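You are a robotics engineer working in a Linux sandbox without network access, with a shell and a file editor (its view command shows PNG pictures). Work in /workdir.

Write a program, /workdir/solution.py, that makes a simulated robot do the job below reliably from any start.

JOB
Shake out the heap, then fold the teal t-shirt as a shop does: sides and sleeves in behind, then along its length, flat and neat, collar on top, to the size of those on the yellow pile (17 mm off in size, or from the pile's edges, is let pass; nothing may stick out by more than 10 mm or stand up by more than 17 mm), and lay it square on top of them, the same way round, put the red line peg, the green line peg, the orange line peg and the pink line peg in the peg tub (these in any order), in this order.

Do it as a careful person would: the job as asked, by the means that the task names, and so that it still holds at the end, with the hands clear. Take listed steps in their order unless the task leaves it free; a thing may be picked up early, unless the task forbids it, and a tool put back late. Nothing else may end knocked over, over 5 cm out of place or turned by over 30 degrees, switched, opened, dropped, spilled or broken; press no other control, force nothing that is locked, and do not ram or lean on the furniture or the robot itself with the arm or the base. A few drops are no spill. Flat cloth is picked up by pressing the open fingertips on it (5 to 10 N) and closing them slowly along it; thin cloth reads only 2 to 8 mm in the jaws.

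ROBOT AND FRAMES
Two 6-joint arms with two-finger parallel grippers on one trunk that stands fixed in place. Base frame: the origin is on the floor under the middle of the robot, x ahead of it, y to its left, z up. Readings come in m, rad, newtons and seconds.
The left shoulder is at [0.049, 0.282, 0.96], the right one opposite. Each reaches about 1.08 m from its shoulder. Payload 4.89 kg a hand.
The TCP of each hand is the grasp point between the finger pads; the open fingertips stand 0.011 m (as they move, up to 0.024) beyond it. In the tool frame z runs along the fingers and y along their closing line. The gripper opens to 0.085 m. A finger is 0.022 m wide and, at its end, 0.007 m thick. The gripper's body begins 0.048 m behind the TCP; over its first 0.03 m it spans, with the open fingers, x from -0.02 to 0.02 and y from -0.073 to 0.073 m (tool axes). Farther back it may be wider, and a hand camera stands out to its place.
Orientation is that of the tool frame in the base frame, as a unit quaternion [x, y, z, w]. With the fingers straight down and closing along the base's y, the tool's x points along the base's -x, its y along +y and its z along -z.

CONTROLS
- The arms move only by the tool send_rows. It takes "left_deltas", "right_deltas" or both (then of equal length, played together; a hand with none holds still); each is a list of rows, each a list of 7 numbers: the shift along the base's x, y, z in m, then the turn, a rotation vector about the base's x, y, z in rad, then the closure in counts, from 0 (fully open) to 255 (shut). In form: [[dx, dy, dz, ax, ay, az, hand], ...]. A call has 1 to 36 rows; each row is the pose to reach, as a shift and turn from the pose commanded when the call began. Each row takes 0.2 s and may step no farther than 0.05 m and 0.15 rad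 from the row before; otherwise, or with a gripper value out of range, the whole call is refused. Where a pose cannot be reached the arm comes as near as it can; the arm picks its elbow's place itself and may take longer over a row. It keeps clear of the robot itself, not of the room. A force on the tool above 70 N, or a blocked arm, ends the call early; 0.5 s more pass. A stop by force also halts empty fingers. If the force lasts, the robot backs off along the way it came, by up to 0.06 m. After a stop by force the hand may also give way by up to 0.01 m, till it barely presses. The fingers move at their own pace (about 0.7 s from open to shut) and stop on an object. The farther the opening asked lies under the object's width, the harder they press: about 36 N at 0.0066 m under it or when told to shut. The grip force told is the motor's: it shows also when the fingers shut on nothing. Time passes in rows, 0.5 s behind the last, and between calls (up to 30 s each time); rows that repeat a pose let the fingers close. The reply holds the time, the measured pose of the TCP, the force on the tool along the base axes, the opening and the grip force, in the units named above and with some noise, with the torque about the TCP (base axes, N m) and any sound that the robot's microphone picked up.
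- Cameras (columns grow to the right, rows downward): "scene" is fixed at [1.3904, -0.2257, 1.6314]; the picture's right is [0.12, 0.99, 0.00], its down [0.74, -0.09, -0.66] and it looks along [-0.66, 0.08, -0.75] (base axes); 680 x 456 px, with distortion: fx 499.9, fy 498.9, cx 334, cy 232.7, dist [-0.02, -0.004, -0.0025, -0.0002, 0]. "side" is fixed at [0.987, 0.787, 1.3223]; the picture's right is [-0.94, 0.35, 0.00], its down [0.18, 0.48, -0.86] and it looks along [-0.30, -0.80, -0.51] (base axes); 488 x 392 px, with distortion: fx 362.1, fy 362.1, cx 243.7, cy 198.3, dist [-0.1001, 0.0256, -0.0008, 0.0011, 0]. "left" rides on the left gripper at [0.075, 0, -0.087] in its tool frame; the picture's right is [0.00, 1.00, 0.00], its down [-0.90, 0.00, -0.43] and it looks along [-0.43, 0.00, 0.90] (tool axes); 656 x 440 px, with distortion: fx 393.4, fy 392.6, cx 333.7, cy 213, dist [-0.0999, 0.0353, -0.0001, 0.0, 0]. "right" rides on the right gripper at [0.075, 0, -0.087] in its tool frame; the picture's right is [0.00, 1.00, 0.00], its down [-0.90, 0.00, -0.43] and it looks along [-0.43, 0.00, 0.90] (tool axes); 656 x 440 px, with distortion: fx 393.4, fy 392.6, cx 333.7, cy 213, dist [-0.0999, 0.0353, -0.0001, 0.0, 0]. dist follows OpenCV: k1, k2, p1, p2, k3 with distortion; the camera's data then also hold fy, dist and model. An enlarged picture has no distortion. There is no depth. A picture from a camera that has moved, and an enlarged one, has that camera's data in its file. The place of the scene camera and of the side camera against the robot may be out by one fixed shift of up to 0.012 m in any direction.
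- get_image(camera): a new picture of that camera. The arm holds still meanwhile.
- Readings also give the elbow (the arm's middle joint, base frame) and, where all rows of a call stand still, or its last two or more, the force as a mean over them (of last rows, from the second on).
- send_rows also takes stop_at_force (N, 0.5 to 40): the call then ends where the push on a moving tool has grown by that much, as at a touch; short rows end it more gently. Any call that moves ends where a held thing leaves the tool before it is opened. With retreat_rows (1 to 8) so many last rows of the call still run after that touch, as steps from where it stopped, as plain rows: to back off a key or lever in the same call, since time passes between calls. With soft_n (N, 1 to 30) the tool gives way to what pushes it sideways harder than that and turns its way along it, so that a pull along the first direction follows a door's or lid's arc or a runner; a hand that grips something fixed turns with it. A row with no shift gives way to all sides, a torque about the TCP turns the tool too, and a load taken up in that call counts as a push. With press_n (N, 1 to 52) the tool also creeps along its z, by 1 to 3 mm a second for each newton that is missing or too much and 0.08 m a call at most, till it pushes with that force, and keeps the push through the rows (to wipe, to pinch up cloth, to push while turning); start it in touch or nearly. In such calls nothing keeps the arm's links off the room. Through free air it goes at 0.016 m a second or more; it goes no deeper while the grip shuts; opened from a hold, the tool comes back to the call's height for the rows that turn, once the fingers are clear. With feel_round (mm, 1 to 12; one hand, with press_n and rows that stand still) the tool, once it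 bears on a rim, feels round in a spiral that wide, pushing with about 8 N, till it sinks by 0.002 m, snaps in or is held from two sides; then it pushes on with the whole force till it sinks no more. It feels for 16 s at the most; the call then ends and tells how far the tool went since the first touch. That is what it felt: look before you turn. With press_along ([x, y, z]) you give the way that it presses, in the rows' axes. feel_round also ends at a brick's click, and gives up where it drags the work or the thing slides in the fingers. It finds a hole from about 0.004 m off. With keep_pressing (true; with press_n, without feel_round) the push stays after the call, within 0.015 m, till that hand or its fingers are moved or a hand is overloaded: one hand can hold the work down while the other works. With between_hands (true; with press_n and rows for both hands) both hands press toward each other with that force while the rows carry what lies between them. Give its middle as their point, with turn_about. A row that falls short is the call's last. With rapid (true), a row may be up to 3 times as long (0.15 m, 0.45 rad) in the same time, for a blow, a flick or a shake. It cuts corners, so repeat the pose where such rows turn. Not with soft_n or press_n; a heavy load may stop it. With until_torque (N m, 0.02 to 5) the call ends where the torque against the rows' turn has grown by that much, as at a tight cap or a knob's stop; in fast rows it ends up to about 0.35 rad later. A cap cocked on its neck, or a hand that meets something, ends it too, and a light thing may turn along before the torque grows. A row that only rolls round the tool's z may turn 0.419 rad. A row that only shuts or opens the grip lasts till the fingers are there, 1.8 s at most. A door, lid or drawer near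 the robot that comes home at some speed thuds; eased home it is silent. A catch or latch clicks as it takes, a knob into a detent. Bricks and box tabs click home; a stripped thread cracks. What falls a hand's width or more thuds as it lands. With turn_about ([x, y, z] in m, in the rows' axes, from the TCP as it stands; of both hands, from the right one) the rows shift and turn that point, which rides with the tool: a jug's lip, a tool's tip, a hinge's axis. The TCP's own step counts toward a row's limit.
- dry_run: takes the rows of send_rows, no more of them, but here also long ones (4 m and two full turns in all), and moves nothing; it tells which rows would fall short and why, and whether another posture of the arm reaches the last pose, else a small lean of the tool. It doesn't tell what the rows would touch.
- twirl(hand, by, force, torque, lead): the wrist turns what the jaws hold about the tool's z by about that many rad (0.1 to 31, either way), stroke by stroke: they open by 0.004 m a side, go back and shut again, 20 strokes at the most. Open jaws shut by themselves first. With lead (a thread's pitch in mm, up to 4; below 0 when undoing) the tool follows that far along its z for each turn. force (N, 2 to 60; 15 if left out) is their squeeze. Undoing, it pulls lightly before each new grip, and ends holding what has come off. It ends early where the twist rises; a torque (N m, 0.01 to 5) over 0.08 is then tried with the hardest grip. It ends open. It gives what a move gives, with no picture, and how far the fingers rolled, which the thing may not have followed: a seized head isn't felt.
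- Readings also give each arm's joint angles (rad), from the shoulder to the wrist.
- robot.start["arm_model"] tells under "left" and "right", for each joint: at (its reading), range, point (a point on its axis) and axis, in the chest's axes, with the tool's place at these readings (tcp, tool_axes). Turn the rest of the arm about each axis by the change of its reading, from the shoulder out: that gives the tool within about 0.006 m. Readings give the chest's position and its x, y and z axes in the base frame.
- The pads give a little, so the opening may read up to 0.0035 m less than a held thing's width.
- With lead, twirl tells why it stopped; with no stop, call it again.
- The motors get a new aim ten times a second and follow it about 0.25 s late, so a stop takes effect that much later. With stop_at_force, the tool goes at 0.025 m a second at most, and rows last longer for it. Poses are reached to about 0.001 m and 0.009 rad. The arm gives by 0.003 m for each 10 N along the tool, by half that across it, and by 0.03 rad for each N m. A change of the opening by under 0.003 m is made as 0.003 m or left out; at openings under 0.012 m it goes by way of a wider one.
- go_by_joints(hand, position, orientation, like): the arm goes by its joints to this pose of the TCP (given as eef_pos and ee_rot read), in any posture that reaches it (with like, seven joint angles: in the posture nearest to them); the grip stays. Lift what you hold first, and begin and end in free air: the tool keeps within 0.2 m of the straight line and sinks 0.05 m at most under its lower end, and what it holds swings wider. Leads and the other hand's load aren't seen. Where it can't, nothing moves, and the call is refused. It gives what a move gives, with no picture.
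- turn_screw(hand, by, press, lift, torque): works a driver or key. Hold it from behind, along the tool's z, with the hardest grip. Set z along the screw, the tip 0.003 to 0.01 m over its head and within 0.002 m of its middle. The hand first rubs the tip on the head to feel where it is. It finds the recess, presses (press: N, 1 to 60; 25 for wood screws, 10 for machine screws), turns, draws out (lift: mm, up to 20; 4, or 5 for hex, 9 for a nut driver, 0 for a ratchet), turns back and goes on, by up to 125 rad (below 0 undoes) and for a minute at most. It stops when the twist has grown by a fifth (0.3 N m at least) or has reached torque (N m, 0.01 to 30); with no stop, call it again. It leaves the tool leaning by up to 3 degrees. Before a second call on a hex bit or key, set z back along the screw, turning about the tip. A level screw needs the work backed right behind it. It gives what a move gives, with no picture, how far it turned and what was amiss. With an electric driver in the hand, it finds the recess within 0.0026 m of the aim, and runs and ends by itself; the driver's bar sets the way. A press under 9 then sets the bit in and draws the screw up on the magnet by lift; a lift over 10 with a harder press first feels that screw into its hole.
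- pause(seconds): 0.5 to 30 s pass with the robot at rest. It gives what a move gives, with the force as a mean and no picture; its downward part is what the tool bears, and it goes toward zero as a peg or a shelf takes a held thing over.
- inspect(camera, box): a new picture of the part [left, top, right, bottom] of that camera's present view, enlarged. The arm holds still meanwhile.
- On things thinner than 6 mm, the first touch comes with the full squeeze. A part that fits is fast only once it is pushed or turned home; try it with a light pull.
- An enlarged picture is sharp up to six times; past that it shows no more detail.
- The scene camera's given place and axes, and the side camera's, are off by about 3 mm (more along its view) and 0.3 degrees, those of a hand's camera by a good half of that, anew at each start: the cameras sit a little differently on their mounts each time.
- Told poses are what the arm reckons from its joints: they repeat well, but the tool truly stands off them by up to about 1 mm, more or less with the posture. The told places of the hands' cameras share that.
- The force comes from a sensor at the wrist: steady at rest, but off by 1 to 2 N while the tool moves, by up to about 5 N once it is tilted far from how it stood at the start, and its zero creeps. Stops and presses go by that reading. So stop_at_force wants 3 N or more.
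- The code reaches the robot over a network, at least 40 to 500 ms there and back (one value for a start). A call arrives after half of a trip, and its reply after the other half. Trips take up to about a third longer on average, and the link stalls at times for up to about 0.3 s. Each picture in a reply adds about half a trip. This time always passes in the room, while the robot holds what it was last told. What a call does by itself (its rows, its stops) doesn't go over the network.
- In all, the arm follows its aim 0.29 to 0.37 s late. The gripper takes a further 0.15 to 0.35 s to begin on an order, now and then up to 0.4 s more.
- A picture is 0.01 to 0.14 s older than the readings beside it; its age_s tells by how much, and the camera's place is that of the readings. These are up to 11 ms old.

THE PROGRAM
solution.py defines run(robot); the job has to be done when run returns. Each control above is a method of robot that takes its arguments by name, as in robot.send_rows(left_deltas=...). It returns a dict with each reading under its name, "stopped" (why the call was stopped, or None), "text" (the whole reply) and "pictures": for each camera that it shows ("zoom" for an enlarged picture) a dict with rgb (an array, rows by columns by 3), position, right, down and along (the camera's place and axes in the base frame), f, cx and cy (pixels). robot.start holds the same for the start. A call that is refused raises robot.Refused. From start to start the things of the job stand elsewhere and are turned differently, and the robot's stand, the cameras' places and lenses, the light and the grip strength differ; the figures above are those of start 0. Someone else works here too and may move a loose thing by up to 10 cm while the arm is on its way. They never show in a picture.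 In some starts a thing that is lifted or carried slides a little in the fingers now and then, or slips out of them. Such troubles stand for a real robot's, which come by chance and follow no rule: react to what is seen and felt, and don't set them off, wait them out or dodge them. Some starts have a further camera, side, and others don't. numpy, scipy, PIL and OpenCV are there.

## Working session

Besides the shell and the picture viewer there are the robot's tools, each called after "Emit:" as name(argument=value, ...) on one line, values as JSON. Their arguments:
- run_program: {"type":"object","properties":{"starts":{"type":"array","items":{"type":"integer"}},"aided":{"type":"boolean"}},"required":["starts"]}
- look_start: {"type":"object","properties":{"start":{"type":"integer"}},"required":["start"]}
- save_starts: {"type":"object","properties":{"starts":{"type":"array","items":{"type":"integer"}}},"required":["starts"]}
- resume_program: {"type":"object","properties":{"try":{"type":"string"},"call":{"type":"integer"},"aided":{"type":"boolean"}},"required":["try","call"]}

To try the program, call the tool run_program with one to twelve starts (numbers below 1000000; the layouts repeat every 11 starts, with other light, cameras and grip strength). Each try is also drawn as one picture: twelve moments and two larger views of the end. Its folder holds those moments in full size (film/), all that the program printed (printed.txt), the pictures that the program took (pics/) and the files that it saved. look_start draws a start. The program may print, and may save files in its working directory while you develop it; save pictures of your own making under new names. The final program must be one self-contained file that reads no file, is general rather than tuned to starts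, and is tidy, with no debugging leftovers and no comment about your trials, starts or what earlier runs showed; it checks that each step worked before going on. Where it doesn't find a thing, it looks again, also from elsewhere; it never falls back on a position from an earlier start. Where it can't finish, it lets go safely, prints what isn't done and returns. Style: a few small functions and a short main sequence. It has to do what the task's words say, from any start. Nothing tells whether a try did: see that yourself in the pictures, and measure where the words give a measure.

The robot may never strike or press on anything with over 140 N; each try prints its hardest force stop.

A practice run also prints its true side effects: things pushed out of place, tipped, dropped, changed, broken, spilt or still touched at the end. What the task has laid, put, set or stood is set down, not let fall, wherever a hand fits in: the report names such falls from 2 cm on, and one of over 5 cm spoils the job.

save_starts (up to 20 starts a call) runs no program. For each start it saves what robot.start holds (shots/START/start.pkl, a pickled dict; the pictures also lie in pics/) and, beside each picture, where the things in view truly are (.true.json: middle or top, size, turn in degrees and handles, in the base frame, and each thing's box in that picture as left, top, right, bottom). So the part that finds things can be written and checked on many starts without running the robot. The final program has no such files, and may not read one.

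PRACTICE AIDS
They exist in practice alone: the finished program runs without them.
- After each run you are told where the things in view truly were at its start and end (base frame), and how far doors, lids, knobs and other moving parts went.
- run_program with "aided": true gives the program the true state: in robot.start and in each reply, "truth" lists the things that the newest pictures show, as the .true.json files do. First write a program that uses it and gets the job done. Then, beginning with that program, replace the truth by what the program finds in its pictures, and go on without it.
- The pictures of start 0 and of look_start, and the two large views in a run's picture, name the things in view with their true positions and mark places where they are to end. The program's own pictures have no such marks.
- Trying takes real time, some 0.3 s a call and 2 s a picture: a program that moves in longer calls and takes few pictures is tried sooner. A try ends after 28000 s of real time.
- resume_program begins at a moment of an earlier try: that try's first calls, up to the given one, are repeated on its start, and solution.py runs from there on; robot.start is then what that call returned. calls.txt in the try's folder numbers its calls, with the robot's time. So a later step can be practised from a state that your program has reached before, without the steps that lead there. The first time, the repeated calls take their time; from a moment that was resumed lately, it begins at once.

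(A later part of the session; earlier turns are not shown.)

```bash
cd /workdir; sed -n 420,909p dev/prog.py
```

```text
    def at(self, across, along):
        return self.origin + across * self.across + along * self.along

    def crossing(self, axis, value):
        """The two outermost places where the outline meets a line of the frame."""
        others = self.points[abs(self.points[:, axis] - value) < 0.004, 1 - axis]
        if not len(others):
            raise Trouble("the shirt is out of shape")
        return np.array([others.min(), others.max()])

    def sides(self, along):
        return self.crossing(1, along)

    def ends(self, across):
        return self.crossing(0, across)

    def corner(self, guess, outward):
        """The point of the outline near a guess that lies farthest in a direction."""
        off = np.linalg.norm(self.points - guess, axis=1)
        return self.outline[np.argmax(self.points @ outward - (off > off.min() + 0.03))]


def fit(outline, model):
    """Lay a model outline on a seen one. Gives the mean misfit and the shirt's frame."""
    tree, fits = cKDTree(outline), []
    points = model @ [1, 1j]
    seen = outline @ [1, 1j]
    for turn in np.exp(2j * np.pi * np.arange(12) / 12):
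        shift = seen.mean() - turn * points.mean()
        for scale in np.geomspace(0.05, 0.006, 40):
            moved = turn * points + shift
            off, nearest = tree.query(np.c_[moved.real, moved.imag])
            weights = 1 / (1 + (off / scale) ** 2)
            a, b = np.average(points, weights=weights), np.average(seen[nearest], weights=weights)
            turn = np.exp(1j * np.angle(weights @ ((seen[nearest] - b) * np.conj(points - a))))
            shift = b - turn * a
        fits.append((np.minimum(off, 0.03).mean(), shift, turn))
    misfit, shift, turn = min(fits, key=lambda f: f[0])
    return misfit, Frame(outline, np.array([shift.real, shift.imag]), np.array([-turn.imag, turn.real]))


def shows_print(view, outline):
    return (covered(outline) & cells(view, "red")).sum() * CELL ** 2 > 0.0004


# ---------------------------------------------------------------- handling the shirt

def pinch(bot, ways, least=0.002):
    """Pinch the cloth at the first of these ways, again where it reads thinner than `least`.

    Gives the poses for the other ways.
    """
    at = ways[0]
    over = {h: shifted(s, [0, 0.06 * SIDE[h] * (len(at) > 1), 0.085]) for h, s in at.items()}
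    poses = plan([over, {h: shifted(s, 0.04 * UP) for h, s in at.items()}, *ways], bot.poses(), True)
    bot.move(*poses[:2], {h: shifted(q, 0.01 * UP) for h, q in poses[2].items()}, poses[2])
    squeeze(bot, list(at), least)
    return poses[3:]


def squeeze(bot, hands, least):
    opening = bot.opening[hands[0]]
    for again in range(3):
        if again:
            bot.slide_fingers(hands, opening + 0.008 * again, 5)
        bot.slide_fingers(hands, 0, 9.5 if again else K.get('force', 7))
        log('PINCH', again, least, [bot.width(h) for h in hands])  #dev
        hands = [h for h in hands if bot.width(h) < least]
        if not hands:
            return
    if not all(bot.holds(h) for h in hands):
        raise Trouble("the fingers caught no cloth")


def release(bot, away=(0, 0), opening=0.026):
    """Open both hands a little and draw them off the cloth."""
    ease = np.r_[0.004 * np.array(away), 0.004]
    bot.move(*[{h: shifted(q, k * ease, k * opening) for h, q in bot.poses().items()} for k in (0.5, 1)])
    back = {}
    for h, q in bot.poses().items():
        along_fingers = shifted(q, ease + 0.008 * UP - 0.03 * rotation(q).as_matrix()[:, 2])
        back[h] = along_fingers if arm(h, along_fingers)[1][0] < 0.004 else shifted(q, 0.04 * UP)
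    bot.move(back)


def let_go(bot, mid):
    """After trouble: set down what the hands still hold, in the working room, and open them."""
    now = bot.poses()
    bot.carry({h: spot(q, max(q[2], 0.9), q[3], opening=q[6]) for h, q in now.items()})
    if any(bot.holds(h) for h in SIDE):
        bot.carry(*[{h: spot([x, mid + 0.13 * SIDE[h]], z, q[3], opening=q[6]) for h, q in now.items()}
                    for x, z in ((0.8, 1.1), (0.72, TABLE + 0.05))])
        release(bot)


def see_shirt(bot, mid):
    """The shirt's outline, and whether its print shows."""
    view = survey(bot, mid)
    outline = find(view, "teal")
    if outline is None or np.linalg.norm(middle(outline) - [0.8, mid]) > 0.2:
        return locate(bot, "right", "teal", None if outline is None else middle(outline), TABLE + 0.004), False
    return outline, shows_print(view, outline)


def within_tip(outline, tip):
    """A point to pinch just inside a tip of the cloth, and the bearing from the tip inward."""
    inward = unit(middle(outline[np.linalg.norm(outline - tip, axis=1) < 0.05]) - tip)
    return tip + 0.021 * inward, bearing(inward)


def loose_tip(outline, corner=None):
    """The tip in the right hand's reach that sticks out farthest, or that is nearest to a known corner."""
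    out = np.linalg.norm(outline - middle(outline), axis=1)
    peaks = out >= np.max([np.roll(out, k) for k in range(-15, 16)], axis=0)
    far = np.linalg.norm(outline - arm_base("right")[:2], axis=1)
    if corner is not None:
        return outline[np.argmax(out - np.linalg.norm(outline - corner, axis=1) - 100 * np.maximum(0, far - 1.08))]
    return outline[np.argmax(out + peaks - 100 * np.maximum(0, far - 0.96))]


def pinch_one(bot, hand, xy, inward):
    """Pinch the cloth at one point, where it may lie on other folds or on the pile."""
    wishes = [spot(xy, TABLE + 0.002, inward + turn, opening=0.044) for turn in (90, 60, 120, 30, 150, 0)]
    wish = min(wishes, key=lambda s: arm(hand, plan([{hand: s}], bot.poses(), True)[0][hand])[1][0] > 0)
    poses = plan([{hand: shifted(wish, z * UP)} for z in (0.14, 0.06, 0)], bot.poses(), True)
    bot.move(*poses[:2])
    bot.feel_down(hand, TABLE + 0.001)
    squeeze(bot, [hand], 0.002)


def shake_out(bot, mid, xy, inward):
    """Shake the shirt by one point, take its lowest corner as well, and lay it out drawn taut between the two.

    Gives the place of that corner.
    """
    bot.carry({"left": spot([0.55, max(0.4, xy[1] + 0.4)], 1.15, opening=OPEN)})
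    pinch_one(bot, "right", xy, inward)
    bot.nudge(["right"], (-0.01, 0, 0.05))
    bot.carry(*[{"right": spot(p, z)} for p, z in (
        (xy - [0.05, 0], 0.99), ((0.76, (xy[1] + mid + 0.1) / 2), 1.2), ((0.76, mid + 0.1), 1.2))], either_way=True)
    bot.shake(["right"], 0.05 * UP)
    bot.carry(*[{"right": spot([0.76, mid + y], z)} for y, z in ((0.1, 1.18), (0.05, 1.08), (-0.25, 0.84))])
    bot.carry({"left": spot([0.68, mid + 0.15], 1.08, opening=OPEN)})
    rope = find(colours(bot.picture("left"), TABLE + 0.006), "teal")
    if rope is None:
        raise Trouble("the shirt is not under the right hand")
    lowest = rope[np.argmax(rope[:, 1])]
    xy = lowest + 0.62 * (within_tip(rope, lowest)[0] - lowest)
    log('ROPE', lowest, xy)  #dev
    pinch(bot, [{"left": spot(xy, TABLE + 0.002, bearing(xy - bot.pose("right")[:2]) - 90, opening=0.044)}])
    span = np.linalg.norm(bot.pose("left")[:3] - bot.pose("right")[:3])
    bot.carry(pair([0.73, mid], 0.98, 0.85 * span, yaw=0), pair([0.68, mid], 1.1, span - 0.015, yaw=0))
    span -= 0.015
    while span < 0.52 and bot.reading["right_contact_force"][1] - bot.reading["left_contact_force"][1] < 2.6:
        span += 0.015
        bot.carry(pair([0.68, mid], 1.1, span, yaw=0))
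    bot.carry(*[pair([0.87, mid - 0.005] - back * toward(18), z, span, 18, yaw=0)
                for back, z in ((0.32, 1.06), (0.3, 0.93), (0.19, 0.83), (0.02, 0.78), (0, 0.75))])
    corner = bot.pose("left")[:2]
    release(bot)
    return corner


def lay_by_side(bot, mid, shirt, turn_over):
    """Hang the shirt by the sleeve and hem of one side and draw it flat onto the table, collar to the right."""
    sleeve = shirt.corner(SLEEVE_TIP * [-1, 1], [-1, -0.3])
    hem = shirt.corner(HEM_CORNER * [-1, 1], [-0.7, 0.7])
    facing = bearing(hem - sleeve) - 90
    inward, down_side = toward(facing), toward(facing + 90)
    sleeve, hem = sleeve + 0.018 * inward + 0.008 * down_side, hem + 0.016 * inward - 0.018 * down_side
    centre, span, y = (sleeve + hem) / 2, np.linalg.norm(hem - sleeve), mid - 0.01
    ways = [pair(centre, TABLE + 0.002, span, facing, opening=0.04),
            pair(centre + 0.02 * inward, TABLE + 0.1, span, facing)]
    span += 0.006
    ways.append(pair(centre + 0.05 * inward, 1.0, span, 0.6 * facing))
    if turn_over:
        path = [(0.68, 1.22, 0), (0.56, 1.24, 0), (0.56, 1.18, 0), (0.62, 1.1, 0), (0.85, 0.87, 0),
                (0.96, 0.785, 0), (0.99, 0.755, 0)]
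    else:
        path = [(0.85, 1.22, 0), (1.02, 1.22, 30), (1.03, 1.17, 30), (0.98, 1.1, 30), (0.75, 0.87, 30),
                (0.625, 0.785, 40), (0.595, 0.752, 40)]
    poses = pinch(bot, ways + [pair([x, y], z, span, lean=lean) for x, z, lean in path])
    bot.move(*poses)
    release(bot, (1 if turn_over else -1, 0))


def spread(bot, mid, corner=None):
    """Get the shirt to lie open, face up, collar to the right. Gives its frame."""
    lays = 0
    for _ in range(10):
        outline, face_up = see_shirt(bot, mid)
        (whole, shirt), (one, side) = fit(outline, LAID), fit(outline, ONE_SIDE)
        other, mirrored = fit(outline, ONE_SIDE * [-1, 1])
        log('FIT', np.round([whole, one, other], 4), face_up, shirt.origin, bearing(shirt.along), bearing(side.along))  #dev
        if whole < 0.007 and face_up and area(outline) > 0.118 and 85 < bearing(shirt.along) < 125:
            return shirt
        if one < 0.006 and 15 < bearing(side.along) < 130 and lays < 2:
            lay_by_side(bot, mid, side, turn_over=not face_up)
            lays, corner = lays + 1, None
            continue
        holds = [(frame.at(s * 0.19, 0.1), bearing(-s * frame.across))
                 for misfit, frame, s in ((one, side, -1), (other, mirrored, 1)) if misfit < 0.006]
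        holds = [h for h in holds if np.linalg.norm(h[0] - arm_base("right")[:2]) < 1.0]
        hold = holds[0] if holds else within_tip(outline, loose_tip(outline, corner))
        log('TIP', *hold, len(holds))  #dev
        lays, corner = 0, shake_out(bot, mid, *hold)
    raise Trouble("the shirt does not lie open")


def fold_line(shirt, side):
    """Where the line of a side fold meets the shoulder and the hem: (middle, length, facing)."""
    at_shoulder, at_hem = side * np.array(K['f'])
    shoulder = shirt.at(at_shoulder, shirt.ends(at_shoulder)[0] + 0.02)
    hem = shirt.at(at_hem, shirt.ends(at_hem)[1] - 0.018)
    return (shoulder + hem) / 2, np.linalg.norm(hem - shoulder), bearing(hem - shoulder) - 90


def fold_near_side(bot, mid, shirt):
    """Lift the shirt by the near fold line, so that side and sleeve hang behind, and lay it down on them."""
    centre, span, facing = fold_line(shirt, -1)
    ways = [pair(centre, TABLE + 0.002, span, facing, opening=K['w'])]
    span += K['taut']
    ways += [pair(centre + on * toward(facing), TABLE + z, span, facing) for on, z in ((0.04, 0.1), (0.2, 0.3))]
    ways += [pair([0.66, mid - 0.02] + on * toward(15), TABLE + z, span, 15, lean=lean) for on, z, lean in (
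        (0.33, 0.36, 25), (0.345, 0.33, 25), (0.33, 0.26, 25), (0.27, 0.2, 25), (0.13, 0.105, 30),
        (0.035, 0.04, 40), (0, 0.006, 40))]
    bot.move(*pinch(bot, ways, 0.0033))
    release(bot, -toward(15), 0.024)


def fold_far_side(bot, mid):
    """Lift the far fold line till side and sleeve hang free, and lay it down on them."""
    outline, face_up = see_shirt(bot, mid)
    near = K['f'][0] + 0.008 + (K['f'][1] - K['f'][0]) * (SHIRT[:, 1] - 0.05) / 0.35
    misfit, shirt = fit(outline, np.c_[np.maximum(SHIRT[:, 0], -near), SHIRT[:, 1]])
    log('FIT2', misfit, shirt.origin, bearing(shirt.along))  #dev
    if misfit > 0.009 or not face_up or not 70 < bearing(shirt.along) < 130:
        raise Trouble("the first side is not folded in")
    centre, span, facing = fold_line(shirt, 1)
    ways = [pair(centre, TABLE + 0.002, span, facing, opening=K['w'])]
    ways += [pair(centre - back * toward(facing), TABLE + z, span + K['taut'], facing, lean=-lean)
             for back, z, lean in K['tuck']]
    bot.move(*pinch(bot, ways, 0.0033), step=0.04)
    release(bot, toward(facing), 0.024)


def see_strip(bot, mid):
    """The frame of the shirt once both sides are folded in."""
    outline, face_up = see_shirt(bot, mid)
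    centre, axis, (width, length) = box(outline)
    along = toward(axis % 180)
    strip = Frame(outline, centre, along)
    collar = strip.points[:, 1].min()
    strip = Frame(outline, strip.at(strip.sides(collar + 0.12).mean(), collar), along)
    log('STRIP', [round(np.ptp(strip.sides(u)) * 1e3) for u in (0.05, 0.12, 0.22, 0.32, 0.38)], width, length)  #dev
    if not (face_up and 0.39 < length < 0.46 and 0.13 < width < 0.24):
        raise Trouble("the sides are not folded in neatly")
    return strip


PILE_STEP = np.array([-0.005, 0.033, 4])  # x, y and turn


class Pile:
    """Where the yellow pile was last seen: its middle, and the bearing of its collar."""

    def __init__(self, bot):
        outline = find(survey(bot, 0, 0.33), "yellow")
        self.centre, self.pushed = None if outline is None else middle(outline), 0
        self.look(bot)

    def look(self, bot):
        """The collar is in the half with the more seams."""
        outline = locate(bot, "right", "yellow", self.centre, PILE_TOP - 0.006)
        self.centre, axis, _ = box(outline)
        shade = np.log(laid_out(bot.picture("right"), PILE_TOP).sum(2) + 20)
        seams = (cv2.GaussianBlur(shade, (0, 0), 1) - cv2.GaussianBlur(shade, (0, 0), 3)) ** 2
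        far, near = [seams[np.linalg.norm(GRID - self.centre - s * 0.055 * toward(axis), axis=2) < 0.04].mean()
                     for s in (1, -1)]
        log('PILE', self.centre, axis, _, np.round(np.sqrt([far, near]), 4))  #dev
        self.collar = axis if near < 2 * far else axis + 180

    def at(self, to_collar, to_left):
        return self.centre + to_collar * toward(self.collar) + to_left * toward(self.collar + 90)

    def push(self, bot, steps):
        """Slide the pile by so many PILE_STEPs, with the open right fingers against its side."""
        ways = []
        for done, off, z in ((0, 0.07, 0.13), (0, 0.035, 0.007), (0, 0.005, 0.007), (1, 0.005, 0.007),
                             (1, 0.035, 0.007), (1, 0.07, 0.13)):
            *centre, collar = np.r_[self.centre, self.collar] + done * steps * PILE_STEP
            on = np.sign(steps) * toward(collar + 90)
            ways.append({"right": spot(centre - (FOLDED[0] / 2 + off) * on, TABLE + z, collar + 90, 33 * on, 0.08)})
        poses = plan(ways, bot.poses(), True)
        bot.move(*poses[:2])
        bot.move(*poses[2:5], step=0.012)
        bot.move(poses[5])
        self.centre, self.collar, self.pushed = np.array(centre), collar, self.pushed + steps

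    def bring_in_reach(self, bot):
        """Slide the pile over, if need be, till the left hand reaches its collar."""
        for steps in range(6):
            *centre, collar = np.r_[self.centre, self.collar] + steps * PILE_STEP
            wish = pair(centre + 0.115 * toward(collar), PILE_TOP + 0.215, 0.075, collar)["left"]
            if arm("left", choices("left", wish)[0][0])[1][0] < 0.004:
                break
        if steps:
            self.push(bot, steps)
            self.look(bot)


def fold_onto_pile(bot, strip, pile):
    """Lift the strip by its middle, so that the hem half hangs behind, and lay it on the pile, collar first."""
    near, far = strip.sides(FOLDED[1])
    centre, span = strip.at((near + far) / 2, FOLDED[1]), far - near - 2 * K['inset']
    facing, to_collar, inward = bearing(-strip.along), -strip.along, K['inward']
    ways = [pair(centre, TABLE + 0.004, span, facing, inward=inward, opening=K['wy'])]
    span += K['tauty']
    ways += [pair(centre + on * to_collar, TABLE + z, span, facing, inward=inward)
             for on, z in ((0.02, 0.05), (0.09, 0.135), (0.15, 0.255))]
    lifted, high = centre + 0.15 * to_collar, PILE_TOP + 0.25
    turned, start = np.array([0.72, max(lifted[1], -0.1)]), pile.at(0.115, 0)
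    ways += [pair(lifted + (turned - lifted) * k, high, span, facing + (pile.collar - facing) * k, inward=inward)
             for k in (0.25, 0.5, 0.75, 1)]
    ways += [pair(turned + (start - turned) * k, high, span, pile.collar, inward=inward) for k in (0.5, 1)]
    lay = [pair(pile.at(on, 0), PILE_TOP + z, span, pile.collar, lean=lean, inward=inward) for on, z, lean in K['lay']]
    poses = pinch(bot, ways + lay, 0.005)
    bot.move(*poses[:-len(lay)])
    bot.picture("scene")  #dev
    bot.move(*poses[-len(lay):], step=0.03)
    release(bot, -toward(pile.collar))
    bot.nudge(SIDE, (-0.02, 0, 0.05))


def misses(bot, pile):
    """By how much the folded shirt misses the limits of size and place; 0 or less if it keeps them."""
    now = bot.poses()
    bot.carry({h: spot(pile.centre + [-0.1, 0.1 + 0.2 * SIDE[h]], 0.95, q[3], opening=OPEN) for h, q in now.items()})
    view = colours(look_down(bot, "right", pile.centre, PILE_TOP + 0.28), PILE_TOP + 0.015)
    outline = find(view, "teal")
    if outline is None or not shows_print(view, outline):
        return np.inf
    points = Frame(outline, pile.centre, toward(pile.collar)).points
    out = np.r_[points.max(0), -points.min(0)] - np.tile(FOLDED, 2) / 2
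    log('END', np.round(np.ptp(points, axis=0) * 1e3), 'right far left near', np.round(out * 1e3))  #dev
    return max(out.max() - 0.01, -out.min() - 0.017, abs(np.ptp(points, axis=0) - FOLDED).max() - 0.017)


def fold_shirt(bot, mid, pile):
    """Fold the shirt onto the pile, anew if a step fails. Tells whether it lies there as it should."""
    on_pile = False
    for _ in range(K['tries']):
        nextknobs(_)  #dev
        try:
            corner = None
            if on_pile:
                on_pile = False
                corner = shake_out(bot, mid, pile.at(0.088, -0.06), pile.collar + 180)
            fold_near_side(bot, mid, spread(bot, mid, corner))
            fold_far_side(bot, mid)
            survey(bot, mid)
            pile.look(bot)
            pile.bring_in_reach(bot)
            fold_onto_pile(bot, see_strip(bot, mid), pile)
            on_pile = True
            miss = misses(bot, pile)
            endviews(bot, pile.centre, pile.collar, globals())  #dev
            if miss <= 0 and not K.get('again'):
                return True
        except Trouble as trouble:
            print("Folding:", trouble)
            log('TROUBLE', trouble)  #dev
            let_go(bot, mid)
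    return False


# ---------------------------------------------------------------- the pegs

def take_peg(bot, colour, outline):
    """Grip a peg across its middle with the left hand and lift it."""
    hand = "left"
    for _ in range(4):
        centre, axis, _ = box(outline)
        bot.carry({hand: spot(centre, TABLE + 0.12, axis, opening=0.06)}, either_way=True)
        outline = find_peg(colours(bot.picture(hand), TABLE + 0.014), colour)
        if outline is None:
            raise Trouble(f"the {colour} peg is not where it was seen")
        if np.linalg.norm(box(outline)[0] - centre) < 0.015:
            break
    centre, axis, _ = box(outline)
    log('PEG', colour, *box(outline))  #dev
    bot.carry(*[{hand: spot(centre, TABLE + z, axis, opening=0.04)} for z in (0.07, 0.036)])
    if bot.feel_down(hand, TABLE - 0.003) > TABLE + 0.016:
        raise Trouble(f"the fingers do not get down beside the {colour} peg")
    bot.nudge([hand], 0.004 * UP)
    bot.nudge([hand], opening=0)
    bot.nudge([hand], 0.09 * UP)
    if not 0.006 < bot.width(hand) < 0.032:
        raise Trouble(f"the {colour} peg is not in the fingers")


def set_peg_down(bot, xy, axis, highest):
    """Lower the peg till it touches, and let go only if that is no higher than `highest`."""
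    hand = "left"
    bot.carry(*[{hand: spot(xy, TABLE + z, axis)} for z in (0.11, 0.064)], either_way=True)
    if bot.feel_down(hand, TABLE - 0.003) > highest:
        raise Trouble("the peg met something on its way down")
    bot.nudge([hand], 0.001 * UP, max(bot.width(hand), 0.015) + 0.011)
    bot.nudge([hand], 0.09 * UP)


def free_place(view, mid):
    """A place on the left of the working room that is clear of the pegs and the tub."""
    taken = sum(cells(view, colour) for colour in (*PEGS, "blue", "teal"))
    room = cv2.distanceTransform(1 - cv2.medianBlur(taken, 3), cv2.DIST_L2, 3)
    x, y = GRID.transpose(2, 0, 1)
    allowed = (0.6 < x) & (x < 0.8) & (mid + 0.33 < y) & (y < mid + 0.45)
    return GRID[allowed][np.argmax(room[allowed])]


def put_peg_back(bot, place):
    """After trouble: lift the left hand and lay aside a peg that it still holds."""
    bot.nudge(["left"], UP * max(0, TABLE + 0.11 - bot.pose("left")[2]))
    if bot.holds("left"):
        set_peg_down(bot, place, 0, np.inf)


def make_room(bot, pile):
    """Choose the middle line of the room between pile and tub, and lay aside the pegs that are in it."""
    least = max(pile.at(end * FOLDED[1] / 2, FOLDED[0] / 2)[1] for end in (1, -1)) + 0.235
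    for _ in range(6):
        view = survey(bot, 0, 0.33)
        tub = find(view, "blue")
        most = least if tub is None else tub[:, 1].min() - 0.255
        mid = np.clip(0, least, most) if least < most else (least + most) / 2
        pegs = {colour: find_peg(view, colour) for colour in PEGS}
        pegs = [(c, o) for c, o in pegs.items() if o is not None and (o @ [-0.2, 1]).min() < mid + 0.1]
        log('ROOM', mid, least, most, [p[0] for p in pegs])  #dev
        if not pegs:
            break
        place = free_place(view, mid)
        try:
            take_peg(bot, *pegs[0])
            set_peg_down(bot, place, 0, TABLE + 0.02)
        except Trouble as trouble:
            print("Laying a peg aside:", trouble)
            put_peg_back(bot, place)
    return mid


def pegs_to_tub(bot, mid):
    """Lay the pegs in the tub, two side by side and two across those. Gives those that are not in it."""
    inside, tub = [], None
    for _ in range(10):
        view = survey(bot, 0, 0.33)
        seen = find(view, "blue")
        tub = middle(seen) if seen is not None else tub
        pegs = {colour: find_peg(view, colour) for colour in PEGS}
        pegs = {c: o for c, o in pegs.items() if o is not None and (tub is None or np.linalg.norm(box(o)[0] - tub) > 0.06)}
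        inside = [colour for colour in inside if colour not in pegs]
        if not pegs:
            break
        colour = min(pegs, key=lambda c: box(pegs[c])[0][0])
        try:
            take_peg(bot, colour, pegs[colour])
            tub, axis, _ = box(locate(bot, "left", "blue", tub, TABLE + 0.034))
            log('TUB', tub, axis, _)  #dev
            offset, turn = [(0.022, 0), (-0.022, 0), (0.017, 90), (-0.017, 90)][len(inside)]
            if not bot.holds("left"):
                raise Trouble(f"the {colour} peg slipped out")
            set_peg_down(bot, tub + offset * toward(axis + turn + 180 * (axis < 0)), axis + turn + 90, TABLE + 0.046)
            inside.append(colour)
        except Trouble as trouble:
            print("Putting a peg in the tub:", trouble)
            put_peg_back(bot, free_place(view, mid))
    return [colour for colour in PEGS if colour not in inside]


def run(robot):
    return guarded(main, robot)  #dev
def main(robot):  #dev
    bot = Bot(robot)
    pile = Pile(bot)
    pile.bring_in_reach(bot)
    mid = make_room(bot, pile)
    fold_shirt(bot, mid, pile)
    if pile.pushed:
        pile.push(bot, -pile.pushed)
    if K.get('pegs'):  #dev
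        print('left out:', pegs_to_tub(bot, mid))
```

```bash
cd /workdir; cat dev/ends.py; echo ------; cat dev/flow.py; echo ------; cat dev/surv.py; echo -----; cat dev/strips.py; echo ----; cat dev/ed.py; echo ----; cat dev/sim.py; nproc; ls runs | tail -30
```

```text
"""end pictures, stereo heights and edges of runs: python3 ends.py 013"""
import sys,glob,ast,json,re; sys.path.insert(0,'/workdir/dev')
from geo import *; from mont import *; from stereo import heights
import prog as P
PILES={0:(.718,-.517,-5),1:(.746,-.199,3),2:(.72,-.287,-12),3:(.726,-.279,-13),4:(.70,-.21,4),5:(.699,-.179,-6),6:(.706,-.416,8),7:(.72,-.38,6),8:(.702,-.345,4),9:(.717,-.303,25),10:(.691,-.411,1)}
def turned(p,G,a):
    c,s=np.cos(np.radians(a)),np.sin(np.radians(a)); R=np.array([[c,s,0],[-s,c,0],[0,0,1]]); q=dict(p); q['position']=R@(p['position']-[*G,0])
    for k in('right','down','along'): q[k]=R@p[k]
    return q
BOX=(-0.15,0.15,-0.135,0.135); res=0.0012
def tealmask(im):
    l=np.log(cv2.GaussianBlur(im.astype(np.float32),(0,0),1)+8); m=((l[...,2]-l[...,1])<-0.12).astype(np.uint8)*(im.sum(2)>60); m=cv2.morphologyEx(m.astype(np.uint8),cv2.MORPH_OPEN,np.ones((3,3),np.uint8))
    c=max(cv2.findContours(m,0,1)[0],key=cv2.contourArea); return cv2.drawContours(m*0,[c],0,1,-1)
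def one(a,b,G,az):
    a,b=turned(load(a),G,az),turned(load(b),G,az); H,q=heights(a,b,BOX,np.arange(0.775,0.85,0.0015),res,6)
    im=ortho(a,0.795,*BOX,res); m=tealmask(im)&tealmask(ortho(b,0.795,*BOX,res))
    V=cv2.applyColorMap(np.clip((H-0.782)/0.05*255,0,255).astype(np.uint8),cv2.COLORMAP_TURBO); V[m==0]=0
    k=cv2.erode(m,np.ones((13,13),np.uint8))>0; r,c=np.nonzero(m); x=BOX[1]-r*res; y=BOX[3]-c*res
    px=lambda u,v:(int((BOX[3]-v)/res),int((BOX[1]-u)/res)); cv2.rectangle(im,px(0.1145,0.0945),px(-0.1145,-0.0945),(255,255,255),1)
    wid=[round(np.ptp(y[abs(x-(x.min()+u))<0.003])*1e3) if (abs(x-(x.min()+u))<0.003).any() else 0 for u in(0.02,0.08,0.14,0.19)]
    return im,V,'%.0fx%.0f far%+.0f near%+.0f left%+.0f right%+.0f w%s h%s'%(np.ptp(y)*1e3,np.ptp(x)*1e3,x.max()*1e3-114.5,-x.min()*1e3-114.5,y.max()*1e3-94.5,-y.min()*1e3-94.5,wid,np.percentile((H[k]-0.782)*1e3,[50,90,98]).round())
if __name__=='__main__':
  A=[];L=[]
  for D in sorted(sum([glob.glob(f'/workdir/runs/{a}*') for a in sys.argv[1:]],[])):
    n=int(D.split('start')[-1]); T=open(D+'/log.txt').read().splitlines()
    ps=sorted(glob.glob(D+'/pics/*right.png'))[-sum(l.startswith('pic right') for l in T):]
    for m,e in enumerate([i for i,l in enumerate(T) if l.startswith('VIEWS')]):
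        last=lambda tag:[l for l in T[:e] if l.startswith(tag)][-1]
        *G,az=PILES[n%11] if n%11 else map(float,T[e].split()[1:4]); G=np.array(G); k=sum(l.startswith('pic right') for l in T[:e])
        im,V,txt=one(ps[k],ps[k+1],G,az); S=[t for t in ast.literal_eval([l for l in T[e:] if l.startswith('pic right')][0].split(' ',2)[2]) if 'teal' in t['name']]
        print(f'{n}.{m}',txt.replace(',','').replace('.',''),'top',S and round((S[0]['top_z']-0.782)*1e3),re.sub(r"[{}':,]|0\.0?",'',last('VARY')[5:]),'strip',last('STRIP')[7:30].replace(',',''),'Y',re.sub(r'0\.00?|[][,]','',last('PINCH 0 0.005')[14:]))
        A.append(np.vstack([im,V[20:-20:2,:]])); L.append(f'{n}.{m}')
  mont(A,6 if len(A)<13 else 8,'/workdir/v/a.png',1,L)
------
import sys,glob,re
for D in sorted(sum([glob.glob(f'/workdir/runs/{a}*') for a in sys.argv[1:]],[])):
    out=D.split('start')[-1]
    for l in open(D+'/log.txt'):
        n=[float(v) for v in re.findall(r'-?\d+\.?\d*(?:e-?\d+)?',l[4:])] if l[:3] in('FIT','PIN','UNR','CLO','TIP') else []
        if l.startswith('VARY'): out+='\n   '
        elif l.startswith('FIT2'): out+=' F2:%.1f'%(n[0]*1e3)
        elif l.startswith('FIT'): out+=' F:%.0f/%.0f/%.0f%s%d'%(n[0]*1e3,n[1]*1e3,n[2]*1e3,'u' if 'True' in l else 'd',n[5])
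        elif l.startswith('PINCH') and n[0]>0: out+=' re%d'%n[0]
        elif l.startswith('TIP'): out+=' tip%d'%n[-1]
        elif l.startswith(('UNR','CLO')): out+=' '+l.strip().replace('UNREACH','U').replace(' move ','m')
        elif l.startswith('TROUBLE'): out+=' !'+l[8:60].strip()
        elif l.startswith('END'): out+=' END'
        elif l.startswith('Trace'): out+=' CRASH'
    print(out)
------
"""survey pictures that go with log lines: python3 surv.py TAG index cols run..."""
import sys,glob; sys.path.insert(0,'/workdir/dev')
from geo import *; from mont import *
def at(D,tag,idx):
    T=open(D+'/log.txt').read().splitlines(); e=[i for i,l in enumerate(T) if l.startswith(tag+' ')]; out=[]
    for i in (e if idx=='all' else [e[int(j)] for j in idx.split(',') if int(j)<len(e)]):
        k=[sum(l.startswith('pic '+c) for l in T[:i]) for c in('left','right')]
        out.append([load(sorted(glob.glob(D+f'/pics/*{c}.png'))[j]) for c,j in zip(('left','right'),k)])
    return out
if __name__=='__main__':
    A=[];L=[]
    for D in sorted(sum([glob.glob(f'/workdir/runs/{a}') for a in sys.argv[4:]],[])):
        for j,(l,r) in enumerate(at(D,sys.argv[1],sys.argv[2])):
            mid=(l['position'][1]+r['position'][1])/2; res=0.002
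            A.append(np.hstack([top(l,0.746,(0.54,1.13,mid,mid+0.28),res,False),top(r,0.746,(0.54,1.13,mid-0.3,mid),res,False)])); L.append(D.split('start')[-1]+'.'+str(j))
    mont(A,int(sys.argv[3]),'/workdir/v/a.png',1,L)
-----
import sys,glob,re; sys.path.insert(0,'/workdir/dev')
from geo import *; from mont import *; from stereo import heights; from surv import at; from ends import turned,tealmask
import prog as P
A=[];L=[]
for D in sorted(sum([glob.glob(f'/workdir/runs/{a}*') for a in sys.argv[1:]],[])):
    for j,(l,r) in enumerate(at(D,'STRIP','all')):
        mid=(l['position'][1]+r['position'][1])/2; v=np.where(P.GRID[...,1]>mid,P.colours(l,0.75),P.colours(r,0.75)); o=P.find(v,'teal'); c,ax,_=P.box(o); az=ax%180-180
        a,b=turned(l,c,az),turned(r,c,az); B=(-0.23,0.23,-0.11,0.11); res=0.0016
        H,q=heights(a,b,B,np.arange(0.738,0.79,0.0015),res,5); im=ortho(b,0.752,*B,res); m=tealmask(im)
        V=cv2.applyColorMap(np.clip((H-0.74)/0.035*255,0,255).astype(np.uint8),cv2.COLORMAP_TURBO); V[m==0]=0; k=cv2.erode(m,np.ones((11,11),np.uint8))>0; k[130:]=0
        red=P.GRID[(P.covered(o)&P.cells(v,'red'))>0].mean(0)-c
        print(D[-3:],j,np.percentile((H[k]-0.74)*1e3,[50,90,97]).round(),'print left',round(red@P.toward(az+90)*1e3),end=' | ')
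        A.append(np.vstack([im[:180],V])); L.append(D[-3:]+'.%d'%j)
mont(A,14,'/workdir/v/a.png',1,L)
----
s=open('/workdir/dev/prog.py').read()
def rep(a,b):
    global s
    assert s.count(a)==1,(s.count(a),a); s=s.replace(a,b)
def block(first,nxt,new):
    global s
    i=s.index(first); j=s.index(nxt,i); s=s[:i]+new+s[j:]
def save(): open('/workdir/dev/prog.py','w').write(s)
----
"""kinematic stand-in that draws flat pictures of a layout; catches slips in the code and reach problems"""
import sys,json,glob,os,time; sys.path[:0]=['/workdir/dev']
import numpy as np, cv2
from scipy.spatial.transform import Rotation as Rot
from geo import project
import prog,aid,lib,knobs
from prog import toward,SHIRT
RGB={'red':(200,50,45),'green':(50,130,60),'orange':(220,110,40),'pink':(220,120,160)}
def rect(c,a,l,w): u,v=toward(a),toward(a+90); return np.array([c+u*l/2*i+v*w/2*j for i,j in((1,1),(1,-1),(-1,-1),(-1,1))])
class Sim:
    class Refused(Exception): pass
    def __init__(s,n,script=None):
        th=json.load(open(f'/workdir/shots/{n%11}/pics/000_scene.true.json'))['things']; g=lambda k:[t for t in th if k in t['name']]
        s.S={'t':0.0,'stopped':None,'left_eef_pos':[0.5,0.25,1.05],'right_eef_pos':[0.52,-0.2,1.03]}
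        for h in('left','right'): s.S.update({h+'_ee_rot':[0,1,0,0],h+'_width':0.085,h+'_contact_force':[0,0,0]})
        s.start=dict(s.S); s.pegs={t['name'].split()[0]:[np.array(t['centre'][:2]),t['yaw']+90] for t in g('line peg')}; s.held=None
        y=g('yellow'); s.pile=(np.array(y[0]['centre'][:2]),y[0]['yaw']+90) if y else (np.array([0.718,-0.517]),-5)
        t=g('tub')[0]; s.tub=np.array(t.get('top',t.get('centre'))[:2])
        K=np.array(g('teal')[0]['own_corners'])[:,:2]; c=np.array(g('teal')[0]['centre'][:2]); s.shirt=cv2.convexHull(np.float32([*K[2:],*rect(c,0,0.12,0.12)]))[:,0]; s.print=None; s.z=0.742
        s.script=script or ['diag','flat','half','strip','packet']*2; s.closed=set()
    def lay(s,what):
        mid=(s.S['left_eef_pos'][1]+s.S['right_eef_pos'][1])/2; P=SHIRT.copy(); f=aid.K['f'][0]+0.006; s.z=0.745
        o,a={'diag':((0.755,mid-0.195),62),'flat':((0.83,mid-0.19),108),'down':((0.75,mid-0.19),75),'half':((0.785,mid-0.19),105),'strip':((0.785,mid-0.19),105),'packet':(s.pile[0]+0.114*toward(s.pile[1]),s.pile[1]+180),'heap':((0.75,mid),0)}[what]
        if what in('half','strip'): P[:,0]=np.clip(P[:,0],-f,1 if what=='half' else f)
        if what=='packet': P=np.clip(P,[-0.094,0],[0.094,0.228]); s.z=0.797
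        if what=='heap': P=P*0.4
        a=toward(a); M=np.array([[a[1],-a[0]],a]); s.shirt=o+P@M; s.print=None if what in('down','heap') else o+rect(np.array([0,0.2]),0,0.09,0.025)@M
        if what=='diag': s.shirt-=np.outer(np.maximum(0,(s.shirt-[0.88,mid])@toward(18)),toward(18)); s.shirt[:,1]=np.maximum(s.shirt[:,1],mid-0.24)
    def send_rows(s,**k):
        lim=3 if k.get('rapid') else 1; s.S['stopped']=None; start=np.array(s.S['right_eef_pos'])
        for h in('left','right'):
            r=k.get(h+'_deltas')
            if r is None: continue
            r=np.array(r); assert 1<=len(r)<=36; p=np.vstack([np.zeros(6),r[:,:6]]); R=Rot.from_rotvec(p[:,3:])
            assert np.linalg.norm(np.diff(p[:,:3],axis=0),axis=1).max()<=0.05*lim,'step'
            assert (R[1:]*R[:-1].inv()).magnitude().max()<=0.15*lim,'turn'
            assert r[:,6].min()>=0 and r[:,6].max()<=255
            P=s.S[h+'_eef_pos']+r[-1,:3]; s.S[h+'_eef_pos']=list(P); s.S[h+'_ee_rot']=list((R[-1]*Rot.from_quat(s.S[h+'_ee_rot'])).as_quat()); s.S[h+'_width']=max(0.006,0.085*(1-r[-1,6]/255)); n=len(r)
            if r[-1,6]==255 and h not in s.closed:
                s.closed.add(h); near=[c for c,v in s.pegs.items() if np.linalg.norm(v[0]-P[:2])<0.012]
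                if near and h=='left' and 'press_n' not in k: s.held=near[0]
                elif h=='right': s.cloth=True
            if s.held and h=='left': s.pegs[s.held][0]=P[:2].copy(); s.S['left_width']=0.017
            if r[-1,6]<255 and h in s.closed:
                s.closed.discard(h)
                if h=='left': s.held=None
                if h=='right' and 'press_n' not in k and s.script: s.lay(s.script.pop(0))
        if s.closed=={'right'} and abs(s.S['right_eef_pos'][2]-0.865)<0.02 and not any(v for v in k if v.startswith('left')) and s.S['right_eef_pos'][0]<0.8:
            y=s.S['right_eef_pos'][1]; s.shirt=np.array([(0.76,y),(0.85,y+0.2),(0.82,y+0.35),(0.7,y+0.3),(0.68,y+0.1)]); s.print=None; s.z=0.745
        if 'right_deltas' in k and 'left_deltas' not in k and not s.closed:
            for p in start+np.array(k['right_deltas'])[:,:3]:
                v=toward(s.pile[1]+90); e=(p[:2]-s.pile[0])@v
                if p[2]<0.775 and abs((p[:2]-s.pile[0])@toward(s.pile[1]))<0.05 and abs(e)<0.11: s.pile=(p[:2]-v*np.sign(e)*0.11,prog.wrap((Rot.from_quat(s.S['right_ee_rot'])*prog.DOWN.inv()).as_euler('ZXY',degrees=True)[0]-90,180))
        d=s.S['left_eef_pos'][1]-s.S['right_eef_pos'][1]; s.S['right_contact_force']=[0,5*(d>0.415),0]
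        s.S['t']+=0.2*n+0.7; return dict(s.S)
    def get_image(s,camera):
        if camera=='scene': p=dict(position=np.array([1.39,-0.22,1.63]),right=np.array([0.12,0.99,0]),down=np.array([0.74,-0.09,-0.66]),along=np.array([-0.66,0.08,-0.75]),f=500,cx=334,cy=232)
        else:
            M=Rot.from_quat(s.S[camera+'_ee_rot']).as_matrix(); p=dict(position=s.S[camera+'_eef_pos']+M@[0.075,0,-0.087],right=M[:,1],down=M@[-0.903,0,-0.43],along=M@[-0.43,0,0.903],f=393,cx=333,cy=213)
        im=np.full((440,656,3),(200,156,106),np.uint8)
        def poly(P,z,c):
            P=np.c_[P,np.full(len(P),z)]
            if ((P-p['position'])@p['along']).min()>0.03: cv2.fillPoly(im,[np.int32(project(p,P).round())],c)
        poly(rect(s.tub,90,0.13,0.11),0.775,(100,120,140)); poly(rect(*s.pile,0.229,0.189),0.778,(200,156,75)); poly(rect(s.pile[0]+0.05*toward(s.pile[1]),s.pile[1],0.004,0.08),0.782,(150,117,54))
        poly(s.shirt,s.z,(70,112,96))
        if s.print is not None: poly(s.print,s.z,RGB['red'])
        for c,(xy,a) in s.pegs.items():
            if c!=s.held: poly(rect(xy,a,0.06,0.02),0.754,RGB[c])
        s.S['t']+=0.3; return {**s.S,'pictures':{camera:{**p,'rgb':im}}}
if __name__=='__main__':
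    for n in map(int,sys.argv[1:]):
        aid.startno=lambda:n; lib.log('=====',n); t=time.time(); sc=os.environ.get('SCRIPT'); f=Sim(n,sc and sc.split(',')); prog.run(f); lib.log('=====T',round(f.S['t']),round(time.time()-t),f.script,f.pile)
2
012_start679
012_start680
012_start681
013_start683
013_start684
013_start685
013_start686
013_start687
013_start688
013_start689
013_start690
013_start691
013_start692
013_start699
013_start700
014_start690
015_start690
016_start690
017_start704
017_start705
017_start706
017_start707
017_start708
017_start709
017_start710
017_start711
017_start712
017_start713
017_start714
017_start715
```

```bash
cd /workdir; rm -f v/a.png; python3 dev/ends.py 017; python3 dev/flow.py 017
```

```text
704.0 222x223 far-3 near-3 left+15 right+18 w[178 193 217 212] h[27 36 39] top 43 f (83 86) inset 43 tauty 1 strip 176 176 172 177 185 Y 81 67
705.0 209x227 far-4 near+2 left+21 right-2 w[175 184 200 205] h[30 41 45] top 47 f (83 86) inset 52 tauty 1 strip 177 176 167 178 184 Y 72 6
706.0 218x229 far+6 near-5 left+14 right+15 w[191 197 216 208] h[29 38 42] top 41 f (88 88) inset 43 tauty 1 strip 186 188 179 187 191 Y 76 61
707.0 217x224 far-4 near-1 left+15 right+13 w[185 193 212 203] h[23 29 32] top 39 f (88 88) inset 52 tauty 1 strip 188 183 183 184 187 Y 61 79
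707.1 199x224 far+1 near-5 left+3 right+7 w[167 175 192 199] h[26 29 32] top 36 f (78 8) inset 43 tauty 1 wy 46 strip 158 165 168 170 173 Y 61 65
708.0 200x227 far-2 near-1 left+1 right+10 w[164 184 193 196] h[32 47 50] top 51 f (78 8) inset 43 tauty 02 strip 169 172 163 174 180 Y 65 61
708.1 209x224 far+8 near-12 left-1 right+21 w[180 196 209 181] h[32 41 44] top 43 f (78 8) inset 52 tauty 1 wy 46 strip 161 165 158 172 182 Y 51 54
709.0 194x223 far-3 near-3 left+4 right+1 w[164 173 188 194] h[30 45 50] top 52 f (78 8) inset 52 tauty 02 strip 168 170 168 175 174 Y 67 65
710.0 216x232 far+7 near-4 left+12 right+15 w[180 191 211 206] h[24 32 39] top 43 f (83 86) inset 43 tauty 02 strip 178 179 177 179 185 Y 72 6
710.1 224x224 far+6 near-10 left+24 right+12 w[168 197 217 209] h[26 35 38] top 44 f (83 86) inset 52 tauty 1 wy 46 strip 176 177 169 173 183 Y 76 6
711.0 193x235 far+7 near-1 left+2 right+2 w[164 173 188 193] h[27 36 39] top 42 f (83 86) inset 52 tauty 02 strip 174 173 170 179 186 Y 64 59
711.1 232x222 far+6 near-12 left+15 right+27 w[184 198 227 220] h[24 32 39] top 44 f (88 88) inset 43 tauty 1 wy 46 strip 185 181 182 185 190 Y 53 55
712.0 212x232 far+3 near-1 left+2 right+21 w[178 186 205 209] h[26 42 48] top 52 f (88 88) inset 43 tauty 02 strip 193 185 175 183 189 Y 64 61
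713.0 226x222 far-3 near-4 left+11 right+26 w[191 197 215 216] h[17 27 32] top 41 f (88 88) inset 52 tauty 02 strip 184 187 189 192 198 Y 53 59
714.0 204x241 far+7 near+5 left+1 right+14 w[179 190 200 199] h[32 38 41] top 44 f (78 8) inset 43 tauty 1 strip 162 174 171 170 182 Y 52 6
715.0 190x227 far-1 near-2 left-1 right+2 w[166 170 186 185] h[27 36 39] top 41 f (78 8) inset 52 tauty 1 strip 166 165 158 164 168 Y 63 6
715.1 197x221 far-3 near-5 left-3 right+10 w[172 178 191 194] h[29 36 39] top 44 f (83 86) inset 43 tauty 02 wy 46 strip 179 178 173 177 180 Y 6 69
704
    F:24/17/16d143 tip0 F:10/4/11u64 F:6/5/4u110 F2:4.6 END
    F:16/13/12d51 tip0 F:21/14/11d-71 tip0 F:18/12/13d49 tip0 F:21/12/11d48 tip0 F:16/8/13u80 tip0 F:19/10/11d103 tip0 F:18/14/14d61 tip0 F:12/12/3d-16 tip1 F:16/10/9d53 tip0 F:7/3/12d61 !the shirt does not lie open
705
    F:23/16/16d-24 tip0 F:8/2/11u59 F:6/3/7u110 re1 F2:6.2 END
    F:19/11/11u48 tip0 U 0.05 U 0.125 U 0.051 F:17/13/13d87 tip0 U 0.035 U 0.111 U 0.069 F:20/15/8d24 tip0 U 0.105 U 0.064 U 0.029 F:21/13/7d19 tip0 U 0.022 U 0.095 U 0.098 U 0.011 F:19/12/12d29 tip0 U 0.021 U 0.093 U 0.108 U 0.018 F:20/14/6d5 tip1 F:9/4/11u53 F:9/4/6u113 F:8/4/6u112 tip1 F:16/8/14d59 tip0 U 0.036 U 0.11 U 0.114 U 0.027 !the shirt does not lie open
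706
    F:23/16/16d-30 tip0 F:8/3/11u61 F:4/3/4u107 F2:4.9 END
    F:20/14/13d48 tip0 U 0.063 F:19/15/11d113 tip0 U 0.037 U 0.065 F:18/14/11d31 tip0 U 0.043 U 0.091 F:16/9/14d103 tip0 U 0.018 U 0.083 F:19/16/11u14 tip0 U 0.055 U 0.045 F:18/15/14d109 tip0 U 0.071 U 0.013 F:18/15/13u135 tip0 U 0.057 U 0.024 F:19/14/16d111 tip0 U 0.045 U 0.046 F:17/16/16u113 tip0 U 0.032 U 0.077 F:21/15/15d27 tip0 U 0.008 U 0.072 !the shirt does not lie open
707
    F:24/17/16d-167 tip0 F:8/4/12u63 F:5/4/4u108 re1 F2:4.0 re1 END
    F:13/14/13d124 tip0 U 0.061 U 0.051 F:18/14/14d43 tip0 U 0.044 U 0.093 F:20/15/16d-62 tip0 U 0.054 U 0.027 F:18/14/7d37 tip0 U 0.005 U 0.033 U 0.082 F:19/14/12d14 tip0 U 0.044 U 0.078 F:15/12/2d-15 tip1 F:15/9/11d53 tip0 U 0.002 U 0.078 U 0.046 F:8/5/12d64 F:6/6/6u71 F:6/4/2u106 F2:3.2 END
708
    F:23/16/17d-20 tip0 F:10/3/11u61 F:5/3/12u112 F:6/5/4u109 re1 F2:4.6 Um0.008 END
    F:18/16/15u100 tip0 U 0.006 U 0.071 U 0.121 U 0.027 F:17/11/8d-65 tip0 U 0.009 U 0.103 U 0.069 F:15/7/14u82 tip0 U 0.025 U 0.102 U 0.059 F:18/12/4d61 tip1 F:12/7/11d55 tip0 U 0.025 U 0.099 U 0.107 U 0.018 F:8/2/12u57 F:5/3/5u112 re1 F2:5.8 re1 END
709
    F:23/16/16d-34 tip0 F:9/3/12u59 F:6/3/4u112 U 0.004 F2:4.4 re1 END
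    F:16/14/13u134 tip0 U 0.019 U 0.064 U 0.001 U 0.14 U 0.041 U 0.122 U 0.019 F:16/10/15d102 tip0 U 0.053 U 0.13 U 0.008 U 0.109 U 0.029 Um0.041 !a hand fell short
710
    F:24/17/17d-155 tip0 F:7/2/12u61 F:4/2/3u109 F2:4.5 END
    re1 re2 F:13/4/14d111 F:5/3/2u75 F:4/4/4u110 F2:4.7 END
711
    F:23/16/16d-28 tip0 F:8/3/12u59 F:5/4/5u110 re1 F2:5.4 END Um0.01
    F:15/14/10u133 tip0 U 0.056 F:15/13/5d-12 tip1 F:16/9/11d47 tip0 U 0.036 U 0.002 F:10/3/10d55 F:9/6/4u66 F:6/4/2u107 F2:5.0 END Um0.012
712
    F:24/16/16d175 tip0 F:8/3/12u62 F:4/2/3u107 F2:3.7 END
    F:18/15/8u51 tip0 U 0.013 U 0.027 F:16/13/11d-6 tip0 U 0.014 F:18/10/13d47 tip0 U 0.015 F:16/13/10d-3 tip0 U 0.008 F:15/7/10d45 tip0 U 0.002 U 0.008 F:19/12/11d43 tip0 U 0.025 F:17/10/15u101 tip0 U 0.023 F:15/16/12d117 tip0 U 0.046 F:20/14/5d25 tip1 F:17/13/10d31 tip0 U 0.043 !the shirt does not lie open
713
    F:24/17/17d-171 tip0 F:8/3/12u60 F:5/4/4u109 F2:4.9 END
    re1 re2 F:14/6/15d116 tip0 U 0.012 U 0.087 U 0.016 F:16/13/10d53 tip0 U 0.016 U 0.08 F:18/14/12d17 tip0 U 0.011 U 0.084 U 0.005 F:17/11/15u109 tip0 U 0.026 U 0.089 F:16/14/16d107 tip0 U 0.016 U 0.066 F:19/17/4d63 tip1 F:16/14/12u17 tip0 U 0.033 U 0.106 U 0.025 F:12/11/2d-15 tip1 F:15/10/10d49 tip0 U 0.058 U 0.055 F:8/6/11u62 tip0 U 0.064 U 0.017 !the shirt does not lie open
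714
    F:24/17/16d-173 tip0 F:11/5/11u60 F:5/4/6u110 re1 re2 F2:7.5 END
    F:17/11/11d57 tip0 F:18/11/11u-2 tip0 F:19/14/9d48 tip0 F:16/8/15u96 tip0 F:16/7/12u126 tip0 F:17/11/14d89 tip0 F:18/10/10d48 tip0 F:16/12/13d48 tip0 F:18/15/14d15 tip0 F:17/14/13d51 tip0 !the shirt does not lie open
715
    F:24/17/16d143 tip0 F:8/3/12u61 F:4/2/3u106 F2:4.6 U 0.005 END
    F:20/16/8d21 tip0 F:17/10/17d61 tip0 F:17/13/17d106 tip0 F:18/16/3d61 tip1 F:15/9/11d48 tip0 F:8/3/12u59 F:6/4/3u109 F2:5.4 END
```

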